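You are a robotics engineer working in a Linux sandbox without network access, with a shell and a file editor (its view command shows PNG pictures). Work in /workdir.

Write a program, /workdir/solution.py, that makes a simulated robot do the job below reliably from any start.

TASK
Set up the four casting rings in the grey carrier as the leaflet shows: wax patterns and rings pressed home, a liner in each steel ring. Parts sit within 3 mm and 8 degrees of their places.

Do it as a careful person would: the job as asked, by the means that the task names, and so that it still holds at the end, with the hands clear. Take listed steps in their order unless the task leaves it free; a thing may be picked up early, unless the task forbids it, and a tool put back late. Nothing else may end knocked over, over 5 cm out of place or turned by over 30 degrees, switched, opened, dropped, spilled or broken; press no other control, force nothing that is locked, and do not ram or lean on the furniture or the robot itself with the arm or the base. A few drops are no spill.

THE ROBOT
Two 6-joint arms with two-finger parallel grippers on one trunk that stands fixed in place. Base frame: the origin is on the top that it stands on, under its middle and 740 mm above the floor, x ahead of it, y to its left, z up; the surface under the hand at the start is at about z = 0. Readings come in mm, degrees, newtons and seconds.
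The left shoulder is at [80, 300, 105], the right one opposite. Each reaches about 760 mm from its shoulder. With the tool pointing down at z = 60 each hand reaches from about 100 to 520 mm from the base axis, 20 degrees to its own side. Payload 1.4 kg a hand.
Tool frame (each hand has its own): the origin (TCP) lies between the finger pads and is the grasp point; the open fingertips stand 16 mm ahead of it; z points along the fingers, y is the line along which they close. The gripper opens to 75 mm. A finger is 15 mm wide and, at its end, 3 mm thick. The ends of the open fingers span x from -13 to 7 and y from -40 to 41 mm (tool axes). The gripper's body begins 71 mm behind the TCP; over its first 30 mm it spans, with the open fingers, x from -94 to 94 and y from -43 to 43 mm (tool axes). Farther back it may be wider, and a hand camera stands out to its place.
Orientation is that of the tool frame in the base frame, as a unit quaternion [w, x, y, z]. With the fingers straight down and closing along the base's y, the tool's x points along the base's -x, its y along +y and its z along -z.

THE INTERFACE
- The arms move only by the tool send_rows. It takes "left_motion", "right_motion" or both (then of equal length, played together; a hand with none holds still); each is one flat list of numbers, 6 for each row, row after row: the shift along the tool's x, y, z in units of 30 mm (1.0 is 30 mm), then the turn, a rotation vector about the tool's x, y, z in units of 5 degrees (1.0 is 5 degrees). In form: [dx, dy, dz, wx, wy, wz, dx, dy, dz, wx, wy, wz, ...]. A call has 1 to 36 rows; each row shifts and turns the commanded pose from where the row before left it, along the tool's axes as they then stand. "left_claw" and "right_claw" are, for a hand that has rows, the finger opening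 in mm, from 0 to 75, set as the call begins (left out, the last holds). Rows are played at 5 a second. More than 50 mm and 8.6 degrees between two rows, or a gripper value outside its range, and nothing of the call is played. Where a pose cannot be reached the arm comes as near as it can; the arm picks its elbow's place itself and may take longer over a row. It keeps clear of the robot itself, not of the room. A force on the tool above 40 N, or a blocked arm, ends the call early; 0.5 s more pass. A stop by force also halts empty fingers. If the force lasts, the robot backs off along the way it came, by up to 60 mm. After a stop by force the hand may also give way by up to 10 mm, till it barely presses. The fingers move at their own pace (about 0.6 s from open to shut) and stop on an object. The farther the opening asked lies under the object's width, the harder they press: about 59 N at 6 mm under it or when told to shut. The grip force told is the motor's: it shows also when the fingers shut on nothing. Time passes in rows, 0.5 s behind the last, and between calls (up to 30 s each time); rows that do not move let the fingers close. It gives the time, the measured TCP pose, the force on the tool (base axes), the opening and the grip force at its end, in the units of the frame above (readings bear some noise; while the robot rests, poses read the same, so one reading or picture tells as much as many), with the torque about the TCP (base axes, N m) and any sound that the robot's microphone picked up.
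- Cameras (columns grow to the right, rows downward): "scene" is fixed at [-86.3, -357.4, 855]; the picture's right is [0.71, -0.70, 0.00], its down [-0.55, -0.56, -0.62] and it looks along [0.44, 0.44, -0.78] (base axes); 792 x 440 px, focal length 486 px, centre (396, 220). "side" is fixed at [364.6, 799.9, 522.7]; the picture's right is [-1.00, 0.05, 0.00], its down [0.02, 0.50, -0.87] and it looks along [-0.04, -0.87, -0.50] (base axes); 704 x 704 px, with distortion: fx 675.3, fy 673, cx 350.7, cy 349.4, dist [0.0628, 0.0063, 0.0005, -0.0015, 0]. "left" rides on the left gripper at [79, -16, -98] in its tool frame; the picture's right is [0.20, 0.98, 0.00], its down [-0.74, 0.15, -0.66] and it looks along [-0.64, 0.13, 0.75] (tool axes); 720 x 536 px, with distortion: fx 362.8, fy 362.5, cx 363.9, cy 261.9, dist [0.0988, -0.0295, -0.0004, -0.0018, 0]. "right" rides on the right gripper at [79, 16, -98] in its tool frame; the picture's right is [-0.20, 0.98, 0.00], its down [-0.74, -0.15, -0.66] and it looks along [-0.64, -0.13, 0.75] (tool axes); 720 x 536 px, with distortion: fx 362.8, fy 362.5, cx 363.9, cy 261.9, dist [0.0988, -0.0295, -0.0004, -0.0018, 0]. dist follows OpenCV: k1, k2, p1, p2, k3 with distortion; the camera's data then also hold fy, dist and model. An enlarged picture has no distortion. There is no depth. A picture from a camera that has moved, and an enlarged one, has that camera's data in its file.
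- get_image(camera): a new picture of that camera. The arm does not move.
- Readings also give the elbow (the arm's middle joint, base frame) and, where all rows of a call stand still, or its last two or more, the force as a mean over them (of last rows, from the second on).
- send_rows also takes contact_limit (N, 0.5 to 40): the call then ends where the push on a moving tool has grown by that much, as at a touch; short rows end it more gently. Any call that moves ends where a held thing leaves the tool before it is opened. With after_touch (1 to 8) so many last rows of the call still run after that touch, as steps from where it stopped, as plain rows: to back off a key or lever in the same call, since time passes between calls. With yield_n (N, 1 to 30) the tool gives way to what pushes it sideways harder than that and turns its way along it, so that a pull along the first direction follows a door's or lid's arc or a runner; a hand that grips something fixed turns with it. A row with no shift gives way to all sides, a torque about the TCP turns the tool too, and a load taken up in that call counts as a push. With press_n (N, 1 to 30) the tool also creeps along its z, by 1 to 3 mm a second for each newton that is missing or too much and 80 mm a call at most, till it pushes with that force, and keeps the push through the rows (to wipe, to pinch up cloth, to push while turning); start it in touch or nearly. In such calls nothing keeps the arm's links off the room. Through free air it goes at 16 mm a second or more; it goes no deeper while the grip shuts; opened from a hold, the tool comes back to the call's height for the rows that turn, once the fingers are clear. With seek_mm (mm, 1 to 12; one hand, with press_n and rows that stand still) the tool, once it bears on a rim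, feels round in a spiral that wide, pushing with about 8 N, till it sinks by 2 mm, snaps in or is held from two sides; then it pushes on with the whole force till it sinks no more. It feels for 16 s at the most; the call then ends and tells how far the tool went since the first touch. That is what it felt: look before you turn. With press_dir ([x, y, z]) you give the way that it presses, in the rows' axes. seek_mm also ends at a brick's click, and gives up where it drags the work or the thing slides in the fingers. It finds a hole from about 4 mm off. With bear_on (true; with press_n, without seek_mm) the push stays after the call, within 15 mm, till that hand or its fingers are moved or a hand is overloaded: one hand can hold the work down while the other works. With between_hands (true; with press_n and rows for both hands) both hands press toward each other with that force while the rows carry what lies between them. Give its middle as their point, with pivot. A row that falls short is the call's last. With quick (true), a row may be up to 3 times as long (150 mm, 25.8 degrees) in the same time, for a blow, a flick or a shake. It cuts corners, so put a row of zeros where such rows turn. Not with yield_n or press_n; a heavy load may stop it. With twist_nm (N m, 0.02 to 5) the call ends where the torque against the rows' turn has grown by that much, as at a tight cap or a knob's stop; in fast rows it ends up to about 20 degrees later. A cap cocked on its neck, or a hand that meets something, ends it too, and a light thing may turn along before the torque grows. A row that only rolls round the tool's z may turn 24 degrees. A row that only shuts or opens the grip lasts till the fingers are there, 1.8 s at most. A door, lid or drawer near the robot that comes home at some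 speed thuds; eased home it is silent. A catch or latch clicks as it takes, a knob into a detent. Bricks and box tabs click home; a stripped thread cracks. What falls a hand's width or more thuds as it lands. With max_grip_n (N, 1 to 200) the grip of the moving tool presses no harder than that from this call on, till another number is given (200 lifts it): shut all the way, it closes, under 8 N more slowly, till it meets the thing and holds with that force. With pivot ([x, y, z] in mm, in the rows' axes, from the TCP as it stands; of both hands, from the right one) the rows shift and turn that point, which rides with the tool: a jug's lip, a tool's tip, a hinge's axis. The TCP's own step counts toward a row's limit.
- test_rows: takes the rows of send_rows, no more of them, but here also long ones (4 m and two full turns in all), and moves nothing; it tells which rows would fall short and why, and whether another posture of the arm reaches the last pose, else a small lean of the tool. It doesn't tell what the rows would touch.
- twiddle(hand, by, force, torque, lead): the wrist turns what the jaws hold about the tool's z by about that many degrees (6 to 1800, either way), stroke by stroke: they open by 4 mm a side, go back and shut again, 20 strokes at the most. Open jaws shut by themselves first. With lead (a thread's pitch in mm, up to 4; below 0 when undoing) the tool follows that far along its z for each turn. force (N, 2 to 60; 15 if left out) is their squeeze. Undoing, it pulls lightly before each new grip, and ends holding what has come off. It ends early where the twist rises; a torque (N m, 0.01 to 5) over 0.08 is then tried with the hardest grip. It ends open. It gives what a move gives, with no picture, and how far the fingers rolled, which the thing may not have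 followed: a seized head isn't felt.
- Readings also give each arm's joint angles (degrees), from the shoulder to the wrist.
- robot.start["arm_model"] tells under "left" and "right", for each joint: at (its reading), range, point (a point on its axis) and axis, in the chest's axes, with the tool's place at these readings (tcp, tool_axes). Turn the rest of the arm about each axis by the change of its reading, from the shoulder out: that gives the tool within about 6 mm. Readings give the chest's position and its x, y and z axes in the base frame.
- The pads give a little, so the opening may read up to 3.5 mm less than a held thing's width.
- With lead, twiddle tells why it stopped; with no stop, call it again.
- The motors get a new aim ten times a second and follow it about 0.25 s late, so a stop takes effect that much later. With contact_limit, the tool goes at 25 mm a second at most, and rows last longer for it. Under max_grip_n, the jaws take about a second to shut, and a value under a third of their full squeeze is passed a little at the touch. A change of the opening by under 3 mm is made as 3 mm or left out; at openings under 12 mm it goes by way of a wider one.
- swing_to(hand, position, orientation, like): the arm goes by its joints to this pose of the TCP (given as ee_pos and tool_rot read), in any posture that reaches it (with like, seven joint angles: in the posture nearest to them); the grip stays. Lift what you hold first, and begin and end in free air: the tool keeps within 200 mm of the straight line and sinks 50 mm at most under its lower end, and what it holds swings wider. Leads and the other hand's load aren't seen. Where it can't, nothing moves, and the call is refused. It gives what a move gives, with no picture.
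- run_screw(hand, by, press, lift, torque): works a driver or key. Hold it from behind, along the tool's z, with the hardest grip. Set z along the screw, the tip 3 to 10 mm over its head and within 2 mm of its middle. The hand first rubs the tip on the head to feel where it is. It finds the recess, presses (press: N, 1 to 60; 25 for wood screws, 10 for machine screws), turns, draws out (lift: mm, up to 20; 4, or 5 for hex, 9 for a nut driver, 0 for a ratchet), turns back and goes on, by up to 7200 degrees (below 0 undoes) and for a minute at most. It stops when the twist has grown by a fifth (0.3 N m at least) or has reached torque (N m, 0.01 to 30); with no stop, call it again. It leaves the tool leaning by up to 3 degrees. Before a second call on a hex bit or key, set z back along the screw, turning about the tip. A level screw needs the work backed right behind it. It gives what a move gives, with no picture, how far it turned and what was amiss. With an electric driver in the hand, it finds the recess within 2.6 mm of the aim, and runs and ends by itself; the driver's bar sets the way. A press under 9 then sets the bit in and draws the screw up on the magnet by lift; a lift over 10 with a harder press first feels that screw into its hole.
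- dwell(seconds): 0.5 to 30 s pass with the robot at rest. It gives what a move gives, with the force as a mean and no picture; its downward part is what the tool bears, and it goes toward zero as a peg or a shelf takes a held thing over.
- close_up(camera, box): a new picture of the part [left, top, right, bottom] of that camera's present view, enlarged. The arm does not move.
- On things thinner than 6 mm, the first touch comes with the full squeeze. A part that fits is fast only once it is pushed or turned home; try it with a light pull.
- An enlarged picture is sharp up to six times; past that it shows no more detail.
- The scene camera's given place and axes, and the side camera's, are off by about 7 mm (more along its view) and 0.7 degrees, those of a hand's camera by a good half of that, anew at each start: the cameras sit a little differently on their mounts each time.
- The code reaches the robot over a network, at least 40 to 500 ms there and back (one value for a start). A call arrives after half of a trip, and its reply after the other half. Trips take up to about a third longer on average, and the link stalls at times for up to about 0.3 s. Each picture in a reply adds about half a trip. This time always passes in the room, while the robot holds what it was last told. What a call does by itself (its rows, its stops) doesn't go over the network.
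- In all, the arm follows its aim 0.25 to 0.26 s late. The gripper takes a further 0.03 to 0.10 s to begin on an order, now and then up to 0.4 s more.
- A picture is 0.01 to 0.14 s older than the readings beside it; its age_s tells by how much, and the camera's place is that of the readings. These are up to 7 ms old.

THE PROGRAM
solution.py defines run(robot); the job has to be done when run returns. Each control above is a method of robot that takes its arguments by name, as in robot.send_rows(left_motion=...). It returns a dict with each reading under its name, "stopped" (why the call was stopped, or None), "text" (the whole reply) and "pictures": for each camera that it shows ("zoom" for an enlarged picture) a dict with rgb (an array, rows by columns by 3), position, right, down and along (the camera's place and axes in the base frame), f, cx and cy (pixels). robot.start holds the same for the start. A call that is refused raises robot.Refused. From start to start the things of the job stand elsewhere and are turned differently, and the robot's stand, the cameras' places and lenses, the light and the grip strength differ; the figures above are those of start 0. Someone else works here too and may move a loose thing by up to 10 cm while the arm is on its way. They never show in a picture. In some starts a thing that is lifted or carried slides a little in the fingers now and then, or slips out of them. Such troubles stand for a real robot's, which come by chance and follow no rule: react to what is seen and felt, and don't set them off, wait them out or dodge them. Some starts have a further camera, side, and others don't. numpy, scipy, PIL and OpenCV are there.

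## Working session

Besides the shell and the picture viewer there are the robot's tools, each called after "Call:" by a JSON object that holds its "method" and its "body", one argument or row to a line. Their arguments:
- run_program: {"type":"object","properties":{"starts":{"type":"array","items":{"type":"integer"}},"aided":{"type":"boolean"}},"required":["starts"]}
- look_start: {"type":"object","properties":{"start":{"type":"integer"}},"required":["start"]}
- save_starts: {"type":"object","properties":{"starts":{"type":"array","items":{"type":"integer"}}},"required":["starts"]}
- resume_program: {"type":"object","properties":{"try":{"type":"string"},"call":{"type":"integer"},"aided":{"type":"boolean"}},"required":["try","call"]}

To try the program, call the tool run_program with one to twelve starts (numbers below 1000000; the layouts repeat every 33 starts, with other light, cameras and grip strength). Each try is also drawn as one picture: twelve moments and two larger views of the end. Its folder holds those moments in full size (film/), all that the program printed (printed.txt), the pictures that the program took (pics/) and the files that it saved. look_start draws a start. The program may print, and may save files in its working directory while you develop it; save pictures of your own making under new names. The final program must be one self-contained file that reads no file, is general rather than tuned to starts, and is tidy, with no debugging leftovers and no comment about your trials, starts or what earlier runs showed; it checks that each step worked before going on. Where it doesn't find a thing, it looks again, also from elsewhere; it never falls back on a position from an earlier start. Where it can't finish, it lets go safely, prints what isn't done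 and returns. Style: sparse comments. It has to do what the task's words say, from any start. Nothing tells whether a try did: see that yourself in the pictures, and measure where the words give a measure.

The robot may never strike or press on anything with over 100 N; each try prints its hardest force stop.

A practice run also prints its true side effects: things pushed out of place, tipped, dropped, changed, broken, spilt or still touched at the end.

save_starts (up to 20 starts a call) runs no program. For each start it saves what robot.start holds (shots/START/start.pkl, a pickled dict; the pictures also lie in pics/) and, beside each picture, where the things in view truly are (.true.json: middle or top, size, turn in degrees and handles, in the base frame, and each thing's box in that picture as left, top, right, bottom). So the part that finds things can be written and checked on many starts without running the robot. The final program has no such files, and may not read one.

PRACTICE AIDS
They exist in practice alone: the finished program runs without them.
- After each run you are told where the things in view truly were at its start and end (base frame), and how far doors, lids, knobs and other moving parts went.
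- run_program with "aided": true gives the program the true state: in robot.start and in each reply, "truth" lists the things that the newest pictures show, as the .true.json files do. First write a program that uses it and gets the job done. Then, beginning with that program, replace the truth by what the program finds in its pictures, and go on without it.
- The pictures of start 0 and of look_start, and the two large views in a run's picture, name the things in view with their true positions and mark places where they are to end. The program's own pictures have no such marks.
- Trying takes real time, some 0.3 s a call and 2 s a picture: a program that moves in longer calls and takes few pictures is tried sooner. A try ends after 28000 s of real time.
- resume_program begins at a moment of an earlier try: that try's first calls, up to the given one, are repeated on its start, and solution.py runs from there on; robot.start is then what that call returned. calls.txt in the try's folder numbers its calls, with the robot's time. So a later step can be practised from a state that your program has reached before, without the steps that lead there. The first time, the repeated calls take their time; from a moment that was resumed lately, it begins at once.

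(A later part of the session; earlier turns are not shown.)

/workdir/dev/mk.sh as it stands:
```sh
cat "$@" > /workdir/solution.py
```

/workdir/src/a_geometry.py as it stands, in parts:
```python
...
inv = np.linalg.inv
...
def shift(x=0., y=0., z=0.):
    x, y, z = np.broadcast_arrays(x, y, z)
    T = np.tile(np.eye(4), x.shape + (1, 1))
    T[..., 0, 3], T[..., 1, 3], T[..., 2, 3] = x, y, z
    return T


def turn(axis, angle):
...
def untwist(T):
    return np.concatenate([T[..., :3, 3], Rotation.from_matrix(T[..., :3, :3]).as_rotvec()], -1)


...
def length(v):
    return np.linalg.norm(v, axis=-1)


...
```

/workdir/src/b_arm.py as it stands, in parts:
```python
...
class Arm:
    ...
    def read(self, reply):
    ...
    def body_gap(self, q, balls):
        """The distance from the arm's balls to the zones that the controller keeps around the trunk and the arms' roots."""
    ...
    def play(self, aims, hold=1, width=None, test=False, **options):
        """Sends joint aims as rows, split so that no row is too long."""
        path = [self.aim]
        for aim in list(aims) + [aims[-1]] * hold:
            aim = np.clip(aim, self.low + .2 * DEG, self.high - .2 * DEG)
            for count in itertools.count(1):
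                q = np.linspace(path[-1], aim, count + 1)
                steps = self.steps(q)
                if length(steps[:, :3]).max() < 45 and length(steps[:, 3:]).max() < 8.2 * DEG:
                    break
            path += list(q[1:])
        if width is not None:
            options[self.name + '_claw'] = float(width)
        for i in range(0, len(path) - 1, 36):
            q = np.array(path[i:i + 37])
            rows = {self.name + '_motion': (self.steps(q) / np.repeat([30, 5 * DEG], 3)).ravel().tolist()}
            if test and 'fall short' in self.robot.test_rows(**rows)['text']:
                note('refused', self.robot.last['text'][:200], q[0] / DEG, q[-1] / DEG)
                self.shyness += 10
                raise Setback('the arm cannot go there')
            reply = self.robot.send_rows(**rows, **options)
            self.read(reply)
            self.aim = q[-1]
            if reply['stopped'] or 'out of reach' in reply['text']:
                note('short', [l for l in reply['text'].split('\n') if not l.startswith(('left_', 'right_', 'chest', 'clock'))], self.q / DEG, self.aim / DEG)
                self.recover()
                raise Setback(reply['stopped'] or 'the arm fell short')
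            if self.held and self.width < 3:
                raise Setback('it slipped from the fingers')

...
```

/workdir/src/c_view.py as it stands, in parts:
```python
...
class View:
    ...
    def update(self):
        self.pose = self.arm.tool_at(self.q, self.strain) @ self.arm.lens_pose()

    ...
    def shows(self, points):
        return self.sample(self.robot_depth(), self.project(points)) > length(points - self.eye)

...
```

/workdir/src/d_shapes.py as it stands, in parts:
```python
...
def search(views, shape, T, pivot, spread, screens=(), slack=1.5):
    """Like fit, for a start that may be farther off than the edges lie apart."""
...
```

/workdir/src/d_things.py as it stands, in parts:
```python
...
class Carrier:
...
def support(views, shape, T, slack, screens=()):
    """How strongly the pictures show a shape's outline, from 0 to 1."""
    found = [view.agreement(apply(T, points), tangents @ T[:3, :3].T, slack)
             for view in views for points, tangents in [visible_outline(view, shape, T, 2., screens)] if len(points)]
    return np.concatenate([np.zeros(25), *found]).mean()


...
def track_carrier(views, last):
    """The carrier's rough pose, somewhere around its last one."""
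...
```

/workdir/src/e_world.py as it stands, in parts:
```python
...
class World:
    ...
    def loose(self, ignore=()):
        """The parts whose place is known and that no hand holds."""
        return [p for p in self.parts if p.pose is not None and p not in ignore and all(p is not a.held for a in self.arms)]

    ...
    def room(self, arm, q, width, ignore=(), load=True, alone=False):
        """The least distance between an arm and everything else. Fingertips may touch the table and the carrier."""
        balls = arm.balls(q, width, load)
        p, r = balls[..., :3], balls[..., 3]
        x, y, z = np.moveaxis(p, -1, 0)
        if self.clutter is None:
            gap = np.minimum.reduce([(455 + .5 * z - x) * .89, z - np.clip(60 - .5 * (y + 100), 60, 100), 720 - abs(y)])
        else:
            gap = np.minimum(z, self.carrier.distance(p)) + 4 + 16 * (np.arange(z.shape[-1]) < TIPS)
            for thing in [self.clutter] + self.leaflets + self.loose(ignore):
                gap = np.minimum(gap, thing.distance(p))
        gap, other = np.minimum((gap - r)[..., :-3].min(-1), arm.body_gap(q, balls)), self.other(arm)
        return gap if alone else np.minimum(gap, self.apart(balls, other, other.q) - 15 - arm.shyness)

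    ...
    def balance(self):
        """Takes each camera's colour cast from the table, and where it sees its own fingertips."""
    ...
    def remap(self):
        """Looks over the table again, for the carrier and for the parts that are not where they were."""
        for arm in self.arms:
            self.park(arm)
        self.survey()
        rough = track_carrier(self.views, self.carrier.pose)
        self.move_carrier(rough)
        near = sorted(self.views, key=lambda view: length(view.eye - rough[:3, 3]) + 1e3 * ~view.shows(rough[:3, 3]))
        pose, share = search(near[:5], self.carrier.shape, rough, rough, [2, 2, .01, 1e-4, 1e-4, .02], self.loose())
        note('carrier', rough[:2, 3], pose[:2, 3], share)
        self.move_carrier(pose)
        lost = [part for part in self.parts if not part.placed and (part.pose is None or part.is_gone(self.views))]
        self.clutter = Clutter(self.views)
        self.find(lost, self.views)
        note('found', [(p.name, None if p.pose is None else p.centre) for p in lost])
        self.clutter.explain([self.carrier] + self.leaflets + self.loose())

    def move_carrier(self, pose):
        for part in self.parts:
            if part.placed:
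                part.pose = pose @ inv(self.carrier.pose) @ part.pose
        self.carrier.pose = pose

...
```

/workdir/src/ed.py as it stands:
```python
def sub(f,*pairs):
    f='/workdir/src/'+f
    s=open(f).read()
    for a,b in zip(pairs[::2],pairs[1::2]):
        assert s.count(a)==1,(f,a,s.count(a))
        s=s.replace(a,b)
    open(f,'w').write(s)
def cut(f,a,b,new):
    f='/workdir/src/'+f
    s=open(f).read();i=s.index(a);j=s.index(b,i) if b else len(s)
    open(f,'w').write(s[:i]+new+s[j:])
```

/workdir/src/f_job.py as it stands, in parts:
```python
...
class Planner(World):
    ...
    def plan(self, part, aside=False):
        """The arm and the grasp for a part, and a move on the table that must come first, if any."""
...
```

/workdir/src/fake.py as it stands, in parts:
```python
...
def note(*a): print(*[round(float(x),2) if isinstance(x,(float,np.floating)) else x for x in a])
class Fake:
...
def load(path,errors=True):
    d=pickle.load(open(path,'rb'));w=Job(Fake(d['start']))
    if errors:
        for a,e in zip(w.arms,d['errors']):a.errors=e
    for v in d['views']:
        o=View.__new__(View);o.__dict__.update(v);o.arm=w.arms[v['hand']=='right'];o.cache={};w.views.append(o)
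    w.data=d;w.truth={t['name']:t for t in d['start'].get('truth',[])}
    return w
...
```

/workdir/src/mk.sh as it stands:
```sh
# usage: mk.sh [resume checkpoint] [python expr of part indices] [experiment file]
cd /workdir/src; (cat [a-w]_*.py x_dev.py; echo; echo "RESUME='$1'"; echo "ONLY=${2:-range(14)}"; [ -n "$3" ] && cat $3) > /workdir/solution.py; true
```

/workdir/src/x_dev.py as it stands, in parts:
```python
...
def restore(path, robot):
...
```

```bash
                elif arm.tool[2, 3] < 75:
                    self.let_go(arm)
                self.park(arm)
            except (Setback, self.robot.Refused) as reason:
                note('free hands', arm.name, reason)

    def attempt(self, step, part):
        try:
            step(part)
        except (Setback, self.robot.Refused) as reason:
            note('SETBACK', part.name, reason)
            part.trouble = str(reason)
            self.free_hands()

    def work(self):
        for _, group in itertools.groupby(self.parts, lambda part: part.kind):
            group = list(group)
            for _ in range(7):
                for part in group:
                    before = self.parts[:self.parts.index(part)]
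                    if not part.done and all(p.done for p in before if p.pocket == part.pocket):
                        checkpoint(self, part)
                        self.attempt(self.install, part)
            for arm in self.arms:
                arm.shyness = 0
        for part in self.parts:
            if part.done and part.kind in ('ring', 'liner'):
                part.done = False
                for _ in range(3):
                    if not part.done:
                        self.attempt(self.install, part)


def run(robot):
    job = Job(robot)
    try:
        job.map_table()
        job.work()
    except (Setback, robot.Refused) as reason:
        print('Stopped early:', reason)
    job.free_hands()
    for part in job.parts:
        if not part.done:
            print(f'Not done: the {part.name} ({part.trouble}).')
E
cat > /tmp/e2.py <<'E'
exec(open('/workdir/src/ed.py').read())
sub('d_things.py', "self.placed = self.snapped = self.done = False", "self.placed = self.seen = self.snapped = self.done = False\n        self.frame = 32 if kind == 'pattern' else 52",
'''    def distance(self, points):
        p = apply(inv(self.pose), points.reshape(-1, 3)).reshape(points.shape)
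        if self.kind''', '''    @property
    def underside(self):
        """The height of the lowest point."""
        _, outer, bottom, top = self.shape.solids.T
        return (self.pose[2, 3] + self.pose[2, 2] * np.array([bottom, top]) - outer * np.sin(lean(self.pose))).min()

    def distance(self, points):
        p = apply(inv(self.pose), points.reshape(-1, 3)).reshape(points.shape)
        if self.kind''')
sub('e_world.py', "        self.views = []\n\n    def loose", "        self.views, self.in_doubt = [], False\n\n    def loose")
cut('x_dev.py', "def freeze(o):", None, '''def freeze(o):
    if isinstance(o, (Part, Carrier, Leaflet, Clutter, Arm)):
        return {k: v for k, v in o.__dict__.items() if k in ('pose', 'placed', 'snapped', 'done', 'errors', 'cast', 'lag_precision', 'lag_evidence', 'aim', 'q', 'width', 'lens', 'in_hand', 'height', 'ground', 'table', 'bare')}


def checkpoint(w, part=None):
    if part is not None:
        note('=====', part.name, 't=%.0f' % (time.time() - LOG['t0']))
    d = dict(parts=[freeze(p) for p in w.parts], carrier=freeze(w.carrier), leaflets=[freeze(l) for l in w.leaflets],
             clutter=freeze(w.clutter), arms=[freeze(a) for a in w.arms], calls=w.robot.calls, start={k: v for k, v in w.robot.start.items() if k != 'pictures'})
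    pickle.dump(d, open('ck%d.pkl' % w.robot.calls, 'wb'))


def restore(path, robot):
    d = pickle.load(open(path, 'rb'))
    robot.start = dict(d['start'], pictures={n: a['lens'] for n, a in zip(('left', 'right'), d['arms'])})
    robot.calls = d['calls']
    w = Job(robot)
    for o, s in zip(w.parts + w.arms, d['parts'] + d['arms']):
        o.__dict__.update(s)
    w.carrier, w.leaflets = Carrier(d['carrier']['pose']), [Leaflet(l['pose']) for l in d['leaflets']]
    w.clutter = Clutter.__new__(Clutter)
    w.clutter.__dict__.update(d['clutter'])
    w.clutter.explain([])
    return w


def run(robot):
    import traceback
    robot = LOG['robot'] = Proxy(robot)
    LOG['t0'] = time.time()
    w = restore(RESUME, robot) if RESUME else Job(robot)
    try:
        if not RESUME:
            w.map_table()
            note('map', w.carrier.pose[:2, 3], [(p.name, None if p.pose is None else p.centre) for p in w.parts])
        experiment(w) if 'experiment' in globals() else w.work()
    except Exception:
        note(traceback.format_exc())
        print(traceback.format_exc()[-200:])
        if w.clutter is not None:
            checkpoint(w)
        return
    w.free_hands()
    checkpoint(w)
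    note('END t=%.0f' % (time.time() - LOG['t0']))
    for part in w.parts:
        if not part.done:
            print(f'Not done: the {part.name} ({part.trouble}).')
''')
E
python3 /tmp/e2.py; sh src/mk.sh; python3 -c "import ast;ast.parse(open('/workdir/solution.py').read())"
cat > /tmp/t5.py <<'E'
exec(open('/workdir/src/fake.py').read())
import time
w=restore('/workdir/runs/023_start0/ck319.pkl',Fake(None))
for k in (5,6,7,8,9,10,11,12,13):
    t=time.time()
    try: w.plan(w.parts[k])
    except Setback as e: print(w.parts[k].name,e)
    print('   %.1f s'%(time.time()-t), end='');a,tool,tip=w.pressing(w.parts[k]);print(' press',a.name,tip,a.joints_for(tool)/DEG)
for s in (6,9,10,25):
    w=load(f'/workdir/runs/015_start{s}/out.pkl');w.balance()
    C=w.data.get('carrier');print(w.data.keys() if C is None else C[:2,3])
    if C is not None:
        t=time.time();T=track_carrier(w.views[:17],shift(40,-60)@C@turn(Z,.1));print(untwist(inv(C)@T)*[1,1,1,57,57,57],time.time()-t)
E
python3 /tmp/t5.py
```

```text
plan green wax pattern worth 15.0 left tilt 45 roll 0 True
   6.0 s press right [ 1.  0. 16.] [ 55.34  22.17  -0.26 -19.18   1.44 -25.18]
plan yellow wax pattern worth 15.0 left tilt 15 roll 0 True
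   6.7 s press left [ 1.  0. 16.] [-43.29  25.96  -5.39 -19.11   0.02  21.51]
plan blue wax pattern worth 4.3 left tilt 0 roll 0 True
   7.1 s press right [ 1.  0. 16.] [ 41.97  22.21   0.01 -19.28   1.32 -81.81]
plan small steel ring worth 20.0 right tilt 38 roll 0 False
   1.2 s press left [ 1.  0. 16.] [-54.49  15.61   6.06 -20.26  -0.05   2.72]
plan green silicone ring worth 17.4 right tilt 38 roll 0 False
   1.3 s press right [ 1.  0. 16.] [ 51.    13.94   8.17 -19.29   1.42 -80.83]
plan yellow silicone ring worth 17.0 right tilt 15 roll 0 False
   0.4 s press left [ 1.  0. 16.] [-39.19  19.58   0.97 -19.04   0.04  67.42]
plan large steel ring worth 17.0 right tilt 15 roll 0 False
   0.3 s press right [ 5.5 -0.  16. ] [ 48.9   19.88  -0.74 -28.45   1.47   1.06]
plan small ring liner worth 17.0 right tilt 15 roll 0 False
   0.2 s press left [ 1.  0. 16.] [-54.5   15.74   6.82 -21.14  -0.05   2.73]
plan large ring liner worth 17.0 right tilt 15 roll 0 False
   0.2 s press right [ 1.  0. 16.] [  42.07   18.53    3.28  -18.87    1.32 -101.9 ]
[293.82  29.79]
[-1.15  3.46  0.    0.    0.    0.3 ] 2.9320969581604004
[219.78  30.52]
[-1.19  2.2   0.    0.    0.   -0.27] 2.958944320678711
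[281.54 180.04]
[ 9.62  3.7   0.    0.    0.   -0.27] 2.88102388381958
[242.03 451.13]
[-4.35 -2.76  0.    0.    0.   -0.27] 2.954475164413452
```

```bash
cd /workdir; cat > /tmp/e1.py <<'E'
exec(open('/workdir/src/ed.py').read())
cut('e_world.py', "        rough = track_carrier(", "        lost = [", '''        self.move_carrier(max((self.fit_carrier(pose) for pose in (self.carrier.pose, track_carrier(self.views, self.carrier.pose))),
                              key=lambda pair: pair[1])[0])
''')
sub('e_world.py', '''    def move_carrier(''', '''    def fit_carrier(self, pose):
        self.move_carrier(pose)
        near = sorted(self.views, key=lambda view: length(view.eye - pose[:3, 3]) + 1e3 * ~view.shows(pose[:3, 3]))[:5]
        pose, _ = search(near, self.carrier.shape, pose, pose, [4, 4, .01, 1e-4, 1e-4, .02], self.loose(), 3.)
        note('carrier', pose[:2, 3], support(near, self.carrier.shape, pose, 1.5, self.loose()))
        return pose, support(near, self.carrier.shape, pose, 1.5, self.loose())

    def move_carrier(''', "arm.body_gap(q, balls)), self.other", "arm.body_gap(q, balls) / 2), self.other")
sub('b_arm.py', "self.shyness += 10", "self.shyness += 12")
E
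python3 /tmp/e1.py; cat > /tmp/t5.py <<'E'
exec(open('/workdir/src/fake.py').read())
import time
for s in (6,9,10,25):
    w=load(f'/workdir/runs/015_start{s}/out.pkl');w.balance()
    for v in w.views:v.update()
    C=w.data.get('carrier');w.views=w.views[:17];w.carrier=Carrier(shift(40,-60)@C@turn(Z,.1))
    T=track_carrier(w.views,w.carrier.pose);print(s,untwist(inv(C)@T)*[1,1,1,57,57,57])
    w.fit_carrier(w.carrier.pose)
    T,_=w.fit_carrier(T);print(untwist(inv(C)@T)*[1,1,1,57,57,57])
w=restore('/workdir/runs/023_start0/ck319.pkl',Fake(None))
w.plan(w.parts[8])
E
python3 /tmp/t5.py; sh src/mk.sh
```

```text
6 [-1.15  3.46  0.    0.    0.    0.3 ]
carrier [338.05 -35.39] -0.01
carrier [293.3  29.4] 0.73
[ 0.45 -0.47  0.01  0.   -0.   -0.06]
9 [-1.19  2.2   0.    0.    0.   -0.27]
carrier [263.09 -20.68] 0.03
carrier [219.01  29.3 ] 0.77
[ 0.1   1.44 -0.02 -0.   -0.   -0.33]
10 [ 9.62  3.7   0.    0.    0.   -0.27]
carrier [321.27 120.12] -0.03
carrier [282.06 179.92] 0.59
[ 0.06  0.53 -0.01  0.01 -0.   -0.11]
25 [-4.35 -2.76  0.    0.    0.   -0.27]
carrier [285.49 391.99] 0.01
carrier [241.91 451.18] 0.68
[-0.01 -0.13  0.   -0.   -0.   -0.19]
plan small steel ring worth 20.0 right tilt 42 roll 0 False
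```

```bash
cd /workdir; df -h /workdir | tail -1; du -sh runs
```

```text
/dev/vda        252G  3.9G   78G   5% /
1.9G	runs
```

Call:
{"method": "run_program", "body": {
  "starts": [0,1]
}}

```text
start 0: the program ran to its end; ended at 1920 s after 1189 calls; force stops 0; side effects: none; picture: runs/027_start0/film.png
truly, at the start (base frame, mm): ring carrier middle [255.0, 19.0, 7.0], turned -95.0 degrees; red sprue base middle [139.0, 183.0, 11.0], turned 15.0 degrees; small ring liner middle [411.0, -13.0, 25.0], turned -34.0 degrees; green sprue base middle [348.0, 161.0, 11.0], turned -32.0 degrees; yellow sprue base middle [270.0, 302.0, 11.0], turned 79.0 degrees; blue sprue base middle [249.0, 145.0, 11.0], turned -90.0 degrees; large ring liner middle [410.0, -181.0, 25.0], turned -113.0 degrees; red wax pattern middle [361.0, 310.0, 4.0], turned -158.0 degrees; small steel ring middle [183.0, -115.0, 17.0], turned -75.0 degrees; green wax pattern middle [554.0, 286.0, 4.0], turned 41.0 degrees; green silicone ring middle [385.0, -84.0, 20.0], turned 52.0 degrees; yellow wax pattern middle [409.0, 51.0, 6.0], turned -55.0 degrees; yellow silicone ring middle [207.0, -226.0, 27.0], turned -127.0 degrees; blue wax pattern middle [440.0, 285.0, 7.0], turned 82.0 degrees; large steel ring middle [403.0, -268.0, 27.0], turned -160.0 degrees; green post middle [442.0, -338.0, 53.0], turned -90.0 degrees
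truly, at the end (base frame, mm): ring carrier middle [255.0, 19.0, 7.0], turned -95.0 degrees; red sprue base middle [223.0, 59.0, 19.0], turned -79.0 degrees; small ring liner middle [244.0, 29.0, 39.0], turned 61.0 degrees; green sprue base middle [217.0, -14.0, 19.0], turned -50.0 degrees; yellow sprue base middle [292.0, 54.0, 19.0], turned 17.0 degrees; blue sprue base middle [286.0, -21.0, 19.0], turned -46.0 degrees; large ring liner middle [410.0, -181.0, 25.0], turned -113.0 degrees; red wax pattern middle [223.0, 59.0, 38.0], turned 128.0 degrees; small steel ring middle [223.0, 59.0, 41.0], turned 168.0 degrees; green wax pattern middle [187.0, 150.0, 4.0], turned -83.0 degrees; green silicone ring middle [385.0, -84.0, 20.0], turned 52.0 degrees; yellow wax pattern middle [290.0, 52.0, 39.0], turned -113.0 degrees; yellow silicone ring middle [207.0, -226.0, 27.0], turned -127.0 degrees; blue wax pattern middle [440.0, 285.0, 7.0], turned 82.0 degrees; large steel ring middle [403.0, -268.0, 27.0], turned -160.0 degrees; black mounting plate middle [249.0, -450.0, 6.0], turned -90.0 degrees
Not done: the green wax pattern (it cannot be made out in the fingers).
Not done: the yellow wax pattern (it needed another look).
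Not done: the blue wax pattern (no way to take it).
Not done: the green silicone ring (what it goes into is not ready).
Not done: the yellow silicone ring (what it goes into is not ready).
Not done: the large steel ring (what it goes into is not ready).
Not done: the small ring liner (it did not go home).
Not done: the large ring liner (what it goes into is not ready).

start 1: the program ran to its end; ended at 2379 s after 1438 calls; force stops 0; side effects: none; picture: runs/027_start1/film.png
truly, at the start (base frame, mm): ring carrier middle [207.0, 21.0, 7.0], turned -85.0 degrees; red sprue base middle [268.0, 222.0, 11.0], turned -97.0 degrees; small ring liner middle [205.0, -193.0, 25.0], turned -46.0 degrees; green sprue base middle [499.0, 265.0, 11.0], turned 171.0 degrees; yellow sprue base middle [362.0, 318.0, 11.0], turned -110.0 degrees; blue sprue base middle [132.0, 183.0, 11.0], turned 3.0 degrees; large ring liner middle [372.0, -221.0, 25.0], turned -33.0 degrees; red wax pattern middle [311.0, 172.0, 4.0], turned 35.0 degrees; small steel ring middle [285.0, -269.0, 17.0], turned -116.0 degrees; green wax pattern middle [361.0, -117.0, 4.0], turned 98.0 degrees; green silicone ring middle [103.0, -150.0, 20.0], turned -11.0 degrees; yellow wax pattern middle [215.0, 179.0, 6.0], turned 71.0 degrees; yellow silicone ring middle [371.0, 50.0, 27.0], turned -170.0 degrees; blue wax pattern middle [246.0, 328.0, 7.0], turned -42.0 degrees; large steel ring middle [310.0, -135.0, 27.0], turned 84.0 degrees; green post middle [392.0, -338.0, 53.0], turned -90.0 degrees
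truly, at the end (base frame, mm): ring carrier middle [207.0, 21.0, 7.0], turned -85.0 degrees; red sprue base middle [168.0, 55.0, 19.0], turned 170.0 degrees; small ring liner middle [168.0, 56.0, 39.0], turned 30.0 degrees; green sprue base middle [174.0, -18.0, 19.0], turned 100.0 degrees; yellow sprue base middle [237.0, 62.0, 19.0], turned 154.0 degrees; blue sprue base middle [244.0, -12.0, 19.0], turned -114.0 degrees; large ring liner middle [372.0, -221.0, 25.0], turned -33.0 degrees; red wax pattern middle [168.0, 55.0, 38.0], turned 146.0 degrees; small steel ring middle [168.0, 55.0, 41.0], turned 78.0 degrees; green wax pattern middle [195.0, 196.0, 4.0], turned -36.0 degrees; green silicone ring middle [103.0, -150.0, 20.0], turned -11.0 degrees; yellow wax pattern middle [235.0, 61.0, 39.0], turned -117.0 degrees; yellow silicone ring middle [371.0, 50.0, 27.0], turned -170.0 degrees; blue wax pattern middle [244.0, -12.0, 39.0], turned -38.0 degrees; large steel ring middle [310.0, -135.0, 27.0], turned 84.0 degrees; black mounting plate middle [199.0, -450.0, 6.0], turned -90.0 degrees
Not done: the green wax pattern (it cannot be made out in the fingers).
Not done: the yellow wax pattern (it needed another look).
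Not done: the blue wax pattern (it needed another look).
Not done: the green silicone ring (what it goes into is not ready).
Not done: the yellow silicone ring (what it goes into is not ready).
Not done: the large steel ring (what it goes into is not ready).
Not done: the large ring liner (what it goes into is not ready).
```

```bash
cd /workdir; for s in 0 1; do echo "--- $s"; grep -E '=====|SETBACK|plan |!!|short|refused|free hands|END|found|carrier' runs/027_start$s/log.txt | cut -c1-150 | awk '!/=====/ || 1' | head -75; done
```

```text
--- 0
[151] ===== red sprue base t=289
[157] plan red sprue base worth 20.0 left tilt 0 roll 0 False
[189] ===== green sprue base t=346
[195] plan green sprue base worth 20.0 left tilt 0 roll 0 False
[232] ===== yellow sprue base t=396
[240] plan yellow sprue base worth 20.0 left tilt 0 roll 0 False
[271] ===== blue sprue base t=441
[277] plan blue sprue base worth 19.5 left tilt 0 roll 0 False
[331] ===== red wax pattern t=503
[339] plan red wax pattern worth 19.1 left tilt 30 roll 0 False
[398] !! send_rows None ['heard: snap']
[404] ===== green wax pattern t=595
[412] plan green wax pattern worth 15.0 left tilt 45 roll 0 True
[441] plan green wax pattern worth 20.0 right tilt 30 roll 0 False
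[456] SETBACK green wax pattern it cannot be made out in the fingers
[456] free hands right out of reach
[456] free hands right out of reach
[456] free hands right out of reach
[456] ===== yellow wax pattern t=658
[466] plan yellow wax pattern worth 15.0 left tilt 15 roll 0 True
[495] plan yellow wax pattern worth 20.0 left tilt 15 roll 0 False
[575] SETBACK yellow wax pattern it needed another look
[577] free hands right no free way
[579] free hands right no free way
[581] free hands right no free way
[586] ===== blue wax pattern t=934
[594] SETBACK blue wax pattern no way to take it
[617] ===== green wax pattern t=984
[623] plan green wax pattern worth 15.0 left tilt 0 roll 0 True
[651] plan green wax pattern worth 20.0 right tilt 30 roll 0 False
[667] SETBACK green wax pattern it cannot be made out in the fingers
[679] ===== yellow wax pattern t=1059
[688] SETBACK yellow wax pattern it needed another look
[693] ===== blue wax pattern t=1076
[699] SETBACK blue wax pattern no way to take it
[704] ===== green wax pattern t=1096
[710] plan green wax pattern worth 20.0 right tilt 30 roll 0 False
[728] SETBACK green wax pattern it cannot be made out in the fingers
[740] ===== yellow wax pattern t=1133
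[749] SETBACK yellow wax pattern it needed another look
[750] short ["left hand out of reach, approached as far as the arm can: row 1 (row 1: the arm can't take that pose from this posture; short by 0.0 mm 
[752] free hands left the arm fell short
[754] ===== blue wax pattern t=1151
[760] SETBACK blue wax pattern no way to take it
[762] ===== green wax pattern t=1169
[768] plan green wax pattern worth 20.0 right tilt 38 roll 0 False
[784] SETBACK green wax pattern it cannot be made out in the fingers
[796] ===== yellow wax pattern t=1208
[805] SETBACK yellow wax pattern it needed another look
[810] ===== blue wax pattern t=1226
[816] SETBACK blue wax pattern no way to take it
[821] ===== green wax pattern t=1249
[827] plan green wax pattern worth 20.0 right tilt 30 roll 0 False
[843] SETBACK green wax pattern it cannot be made out in the fingers
[855] ===== yellow wax pattern t=1289
[864] SETBACK yellow wax pattern it needed another look
[865] short ["left hand out of reach, approached as far as the arm can: row 1 (row 1: the arm can't take that pose from this posture; short by 0.0 mm 
[867] free hands left the arm fell short
[869] ===== blue wax pattern t=1306
[875] SETBACK blue wax pattern no way to take it
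[880] ===== green wax pattern t=1329
[886] plan green wax pattern worth 20.0 right tilt 30 roll 0 False
[907] SETBACK green wax pattern it cannot be made out in the fingers
[919] ===== yellow wax pattern t=1370
[928] SETBACK yellow wax pattern it needed another look
[930] ===== blue wax pattern t=1386
[936] SETBACK blue wax pattern no way to take it
[938] ===== green wax pattern t=1406
[944] plan green wax pattern worth 20.0 right tilt 30 roll 0 False
[960] SETBACK green wax pattern it cannot be made out in the fingers
[972] ===== yellow wax pattern t=1441
[981] SETBACK yellow wax pattern it needed another look
[986] ===== blue wax pattern t=1459
[992] SETBACK blue wax pattern no way to take it
[997] ===== small steel ring t=1484
--- 1
[151] ===== red sprue base t=293
[157] plan red sprue base worth 20.0 left tilt 0 roll 0 False
[201] ===== green sprue base t=367
[207] plan green sprue base worth 17.0 left tilt 15 roll 0 False
[242] ===== yellow sprue base t=423
[250] plan yellow sprue base worth 20.0 left tilt 0 roll 0 False
[282] ===== blue sprue base t=467
[288] plan blue sprue base worth 14.4 left tilt 0 roll 0 False
[331] ===== red wax pattern t=535
[339] plan red wax pattern worth 11.3 right tilt 46 roll 0 False
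[495] SETBACK red wax pattern it does not go in
[515] ===== green wax pattern t=806
[521] plan green wax pattern worth 15.0 right tilt 15 roll 0 True
[547] plan green wax pattern worth 20.0 right tilt 30 roll 0 False
[559] SETBACK green wax pattern it cannot be made out in the fingers
[571] ===== yellow wax pattern t=879
[577] plan yellow wax pattern worth 15.0 left tilt 15 roll 0 True
[604] plan yellow wax pattern worth 20.0 left tilt 15 roll 0 False
[650] SETBACK yellow wax pattern it needed another look
[655] ===== blue wax pattern t=996
[663] plan blue wax pattern worth 20.0 left tilt 30 roll 0 False
[668] SETBACK blue wax pattern it has moved
[673] ===== red wax pattern t=1021
[679] plan red wax pattern worth 12.4 right tilt 42 roll 0 False
[695] SETBACK red wax pattern the grip missed it
[700] ===== green wax pattern t=1054
[706] plan green wax pattern worth 15.0 left tilt 15 roll 0 True
[739] plan green wax pattern worth 20.0 right tilt 30 roll 0 False
[755] SETBACK green wax pattern it cannot be made out in the fingers
[767] ===== yellow wax pattern t=1137
[776] SETBACK yellow wax pattern it needed another look
[777] free hands left out of reach
[778] free hands left out of reach
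[779] free hands left out of reach
[779] ===== blue wax pattern t=1151
[785] plan blue wax pattern worth 20.0 left tilt 30 roll 0 False
[830] SETBACK blue wax pattern it needed another look
[835] ===== red wax pattern t=1234
[841] plan red wax pattern worth 14.9 left tilt 45 roll 0 True
[870] plan red wax pattern worth 20.0 left tilt 30 roll 0 False
[919] !! send_rows None ['heard: snap']
[925] ===== green wax pattern t=1362
[931] plan green wax pattern worth 20.0 right tilt 30 roll 0 False
[946] SETBACK green wax pattern it cannot be made out in the fingers
[958] ===== yellow wax pattern t=1402
[967] SETBACK yellow wax pattern it needed another look
[969] ===== blue wax pattern t=1417
[978] SETBACK blue wax pattern it needed another look
[980] ===== green wax pattern t=1437
[986] plan green wax pattern worth 20.0 right tilt 30 roll 0 False
[1003] SETBACK green wax pattern it cannot be made out in the fingers
[1016] ===== yellow wax pattern t=1479
[1025] SETBACK yellow wax pattern it needed another look
[1030] ===== blue wax pattern t=1495
[1039] SETBACK blue wax pattern it needed another look
[1044] ===== green wax pattern t=1515
[1050] plan green wax pattern worth 20.0 right tilt 30 roll 0 False
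[1067] SETBACK green wax pattern it cannot be made out in the fingers
[1079] ===== yellow wax pattern t=1554
[1088] SETBACK yellow wax pattern it needed another look
[1089] free hands left out of reach
[1090] free hands left out of reach
[1091] free hands left out of reach
[1091] ===== blue wax pattern t=1566
[1102] SETBACK blue wax pattern it needed another look
[1104] ===== green wax pattern t=1585
[1110] plan green wax pattern worth 20.0 right tilt 30 roll 0 False
[1126] SETBACK green wax pattern it cannot be made out in the fingers
[1138] ===== yellow wax pattern t=1622
[1147] SETBACK yellow wax pattern it needed another look
[1148] free hands left out of reach
[1149] free hands left out of reach
[1150] free hands left out of reach
[1150] ===== blue wax pattern t=1636
[1163] SETBACK blue wax pattern it needed another look
```

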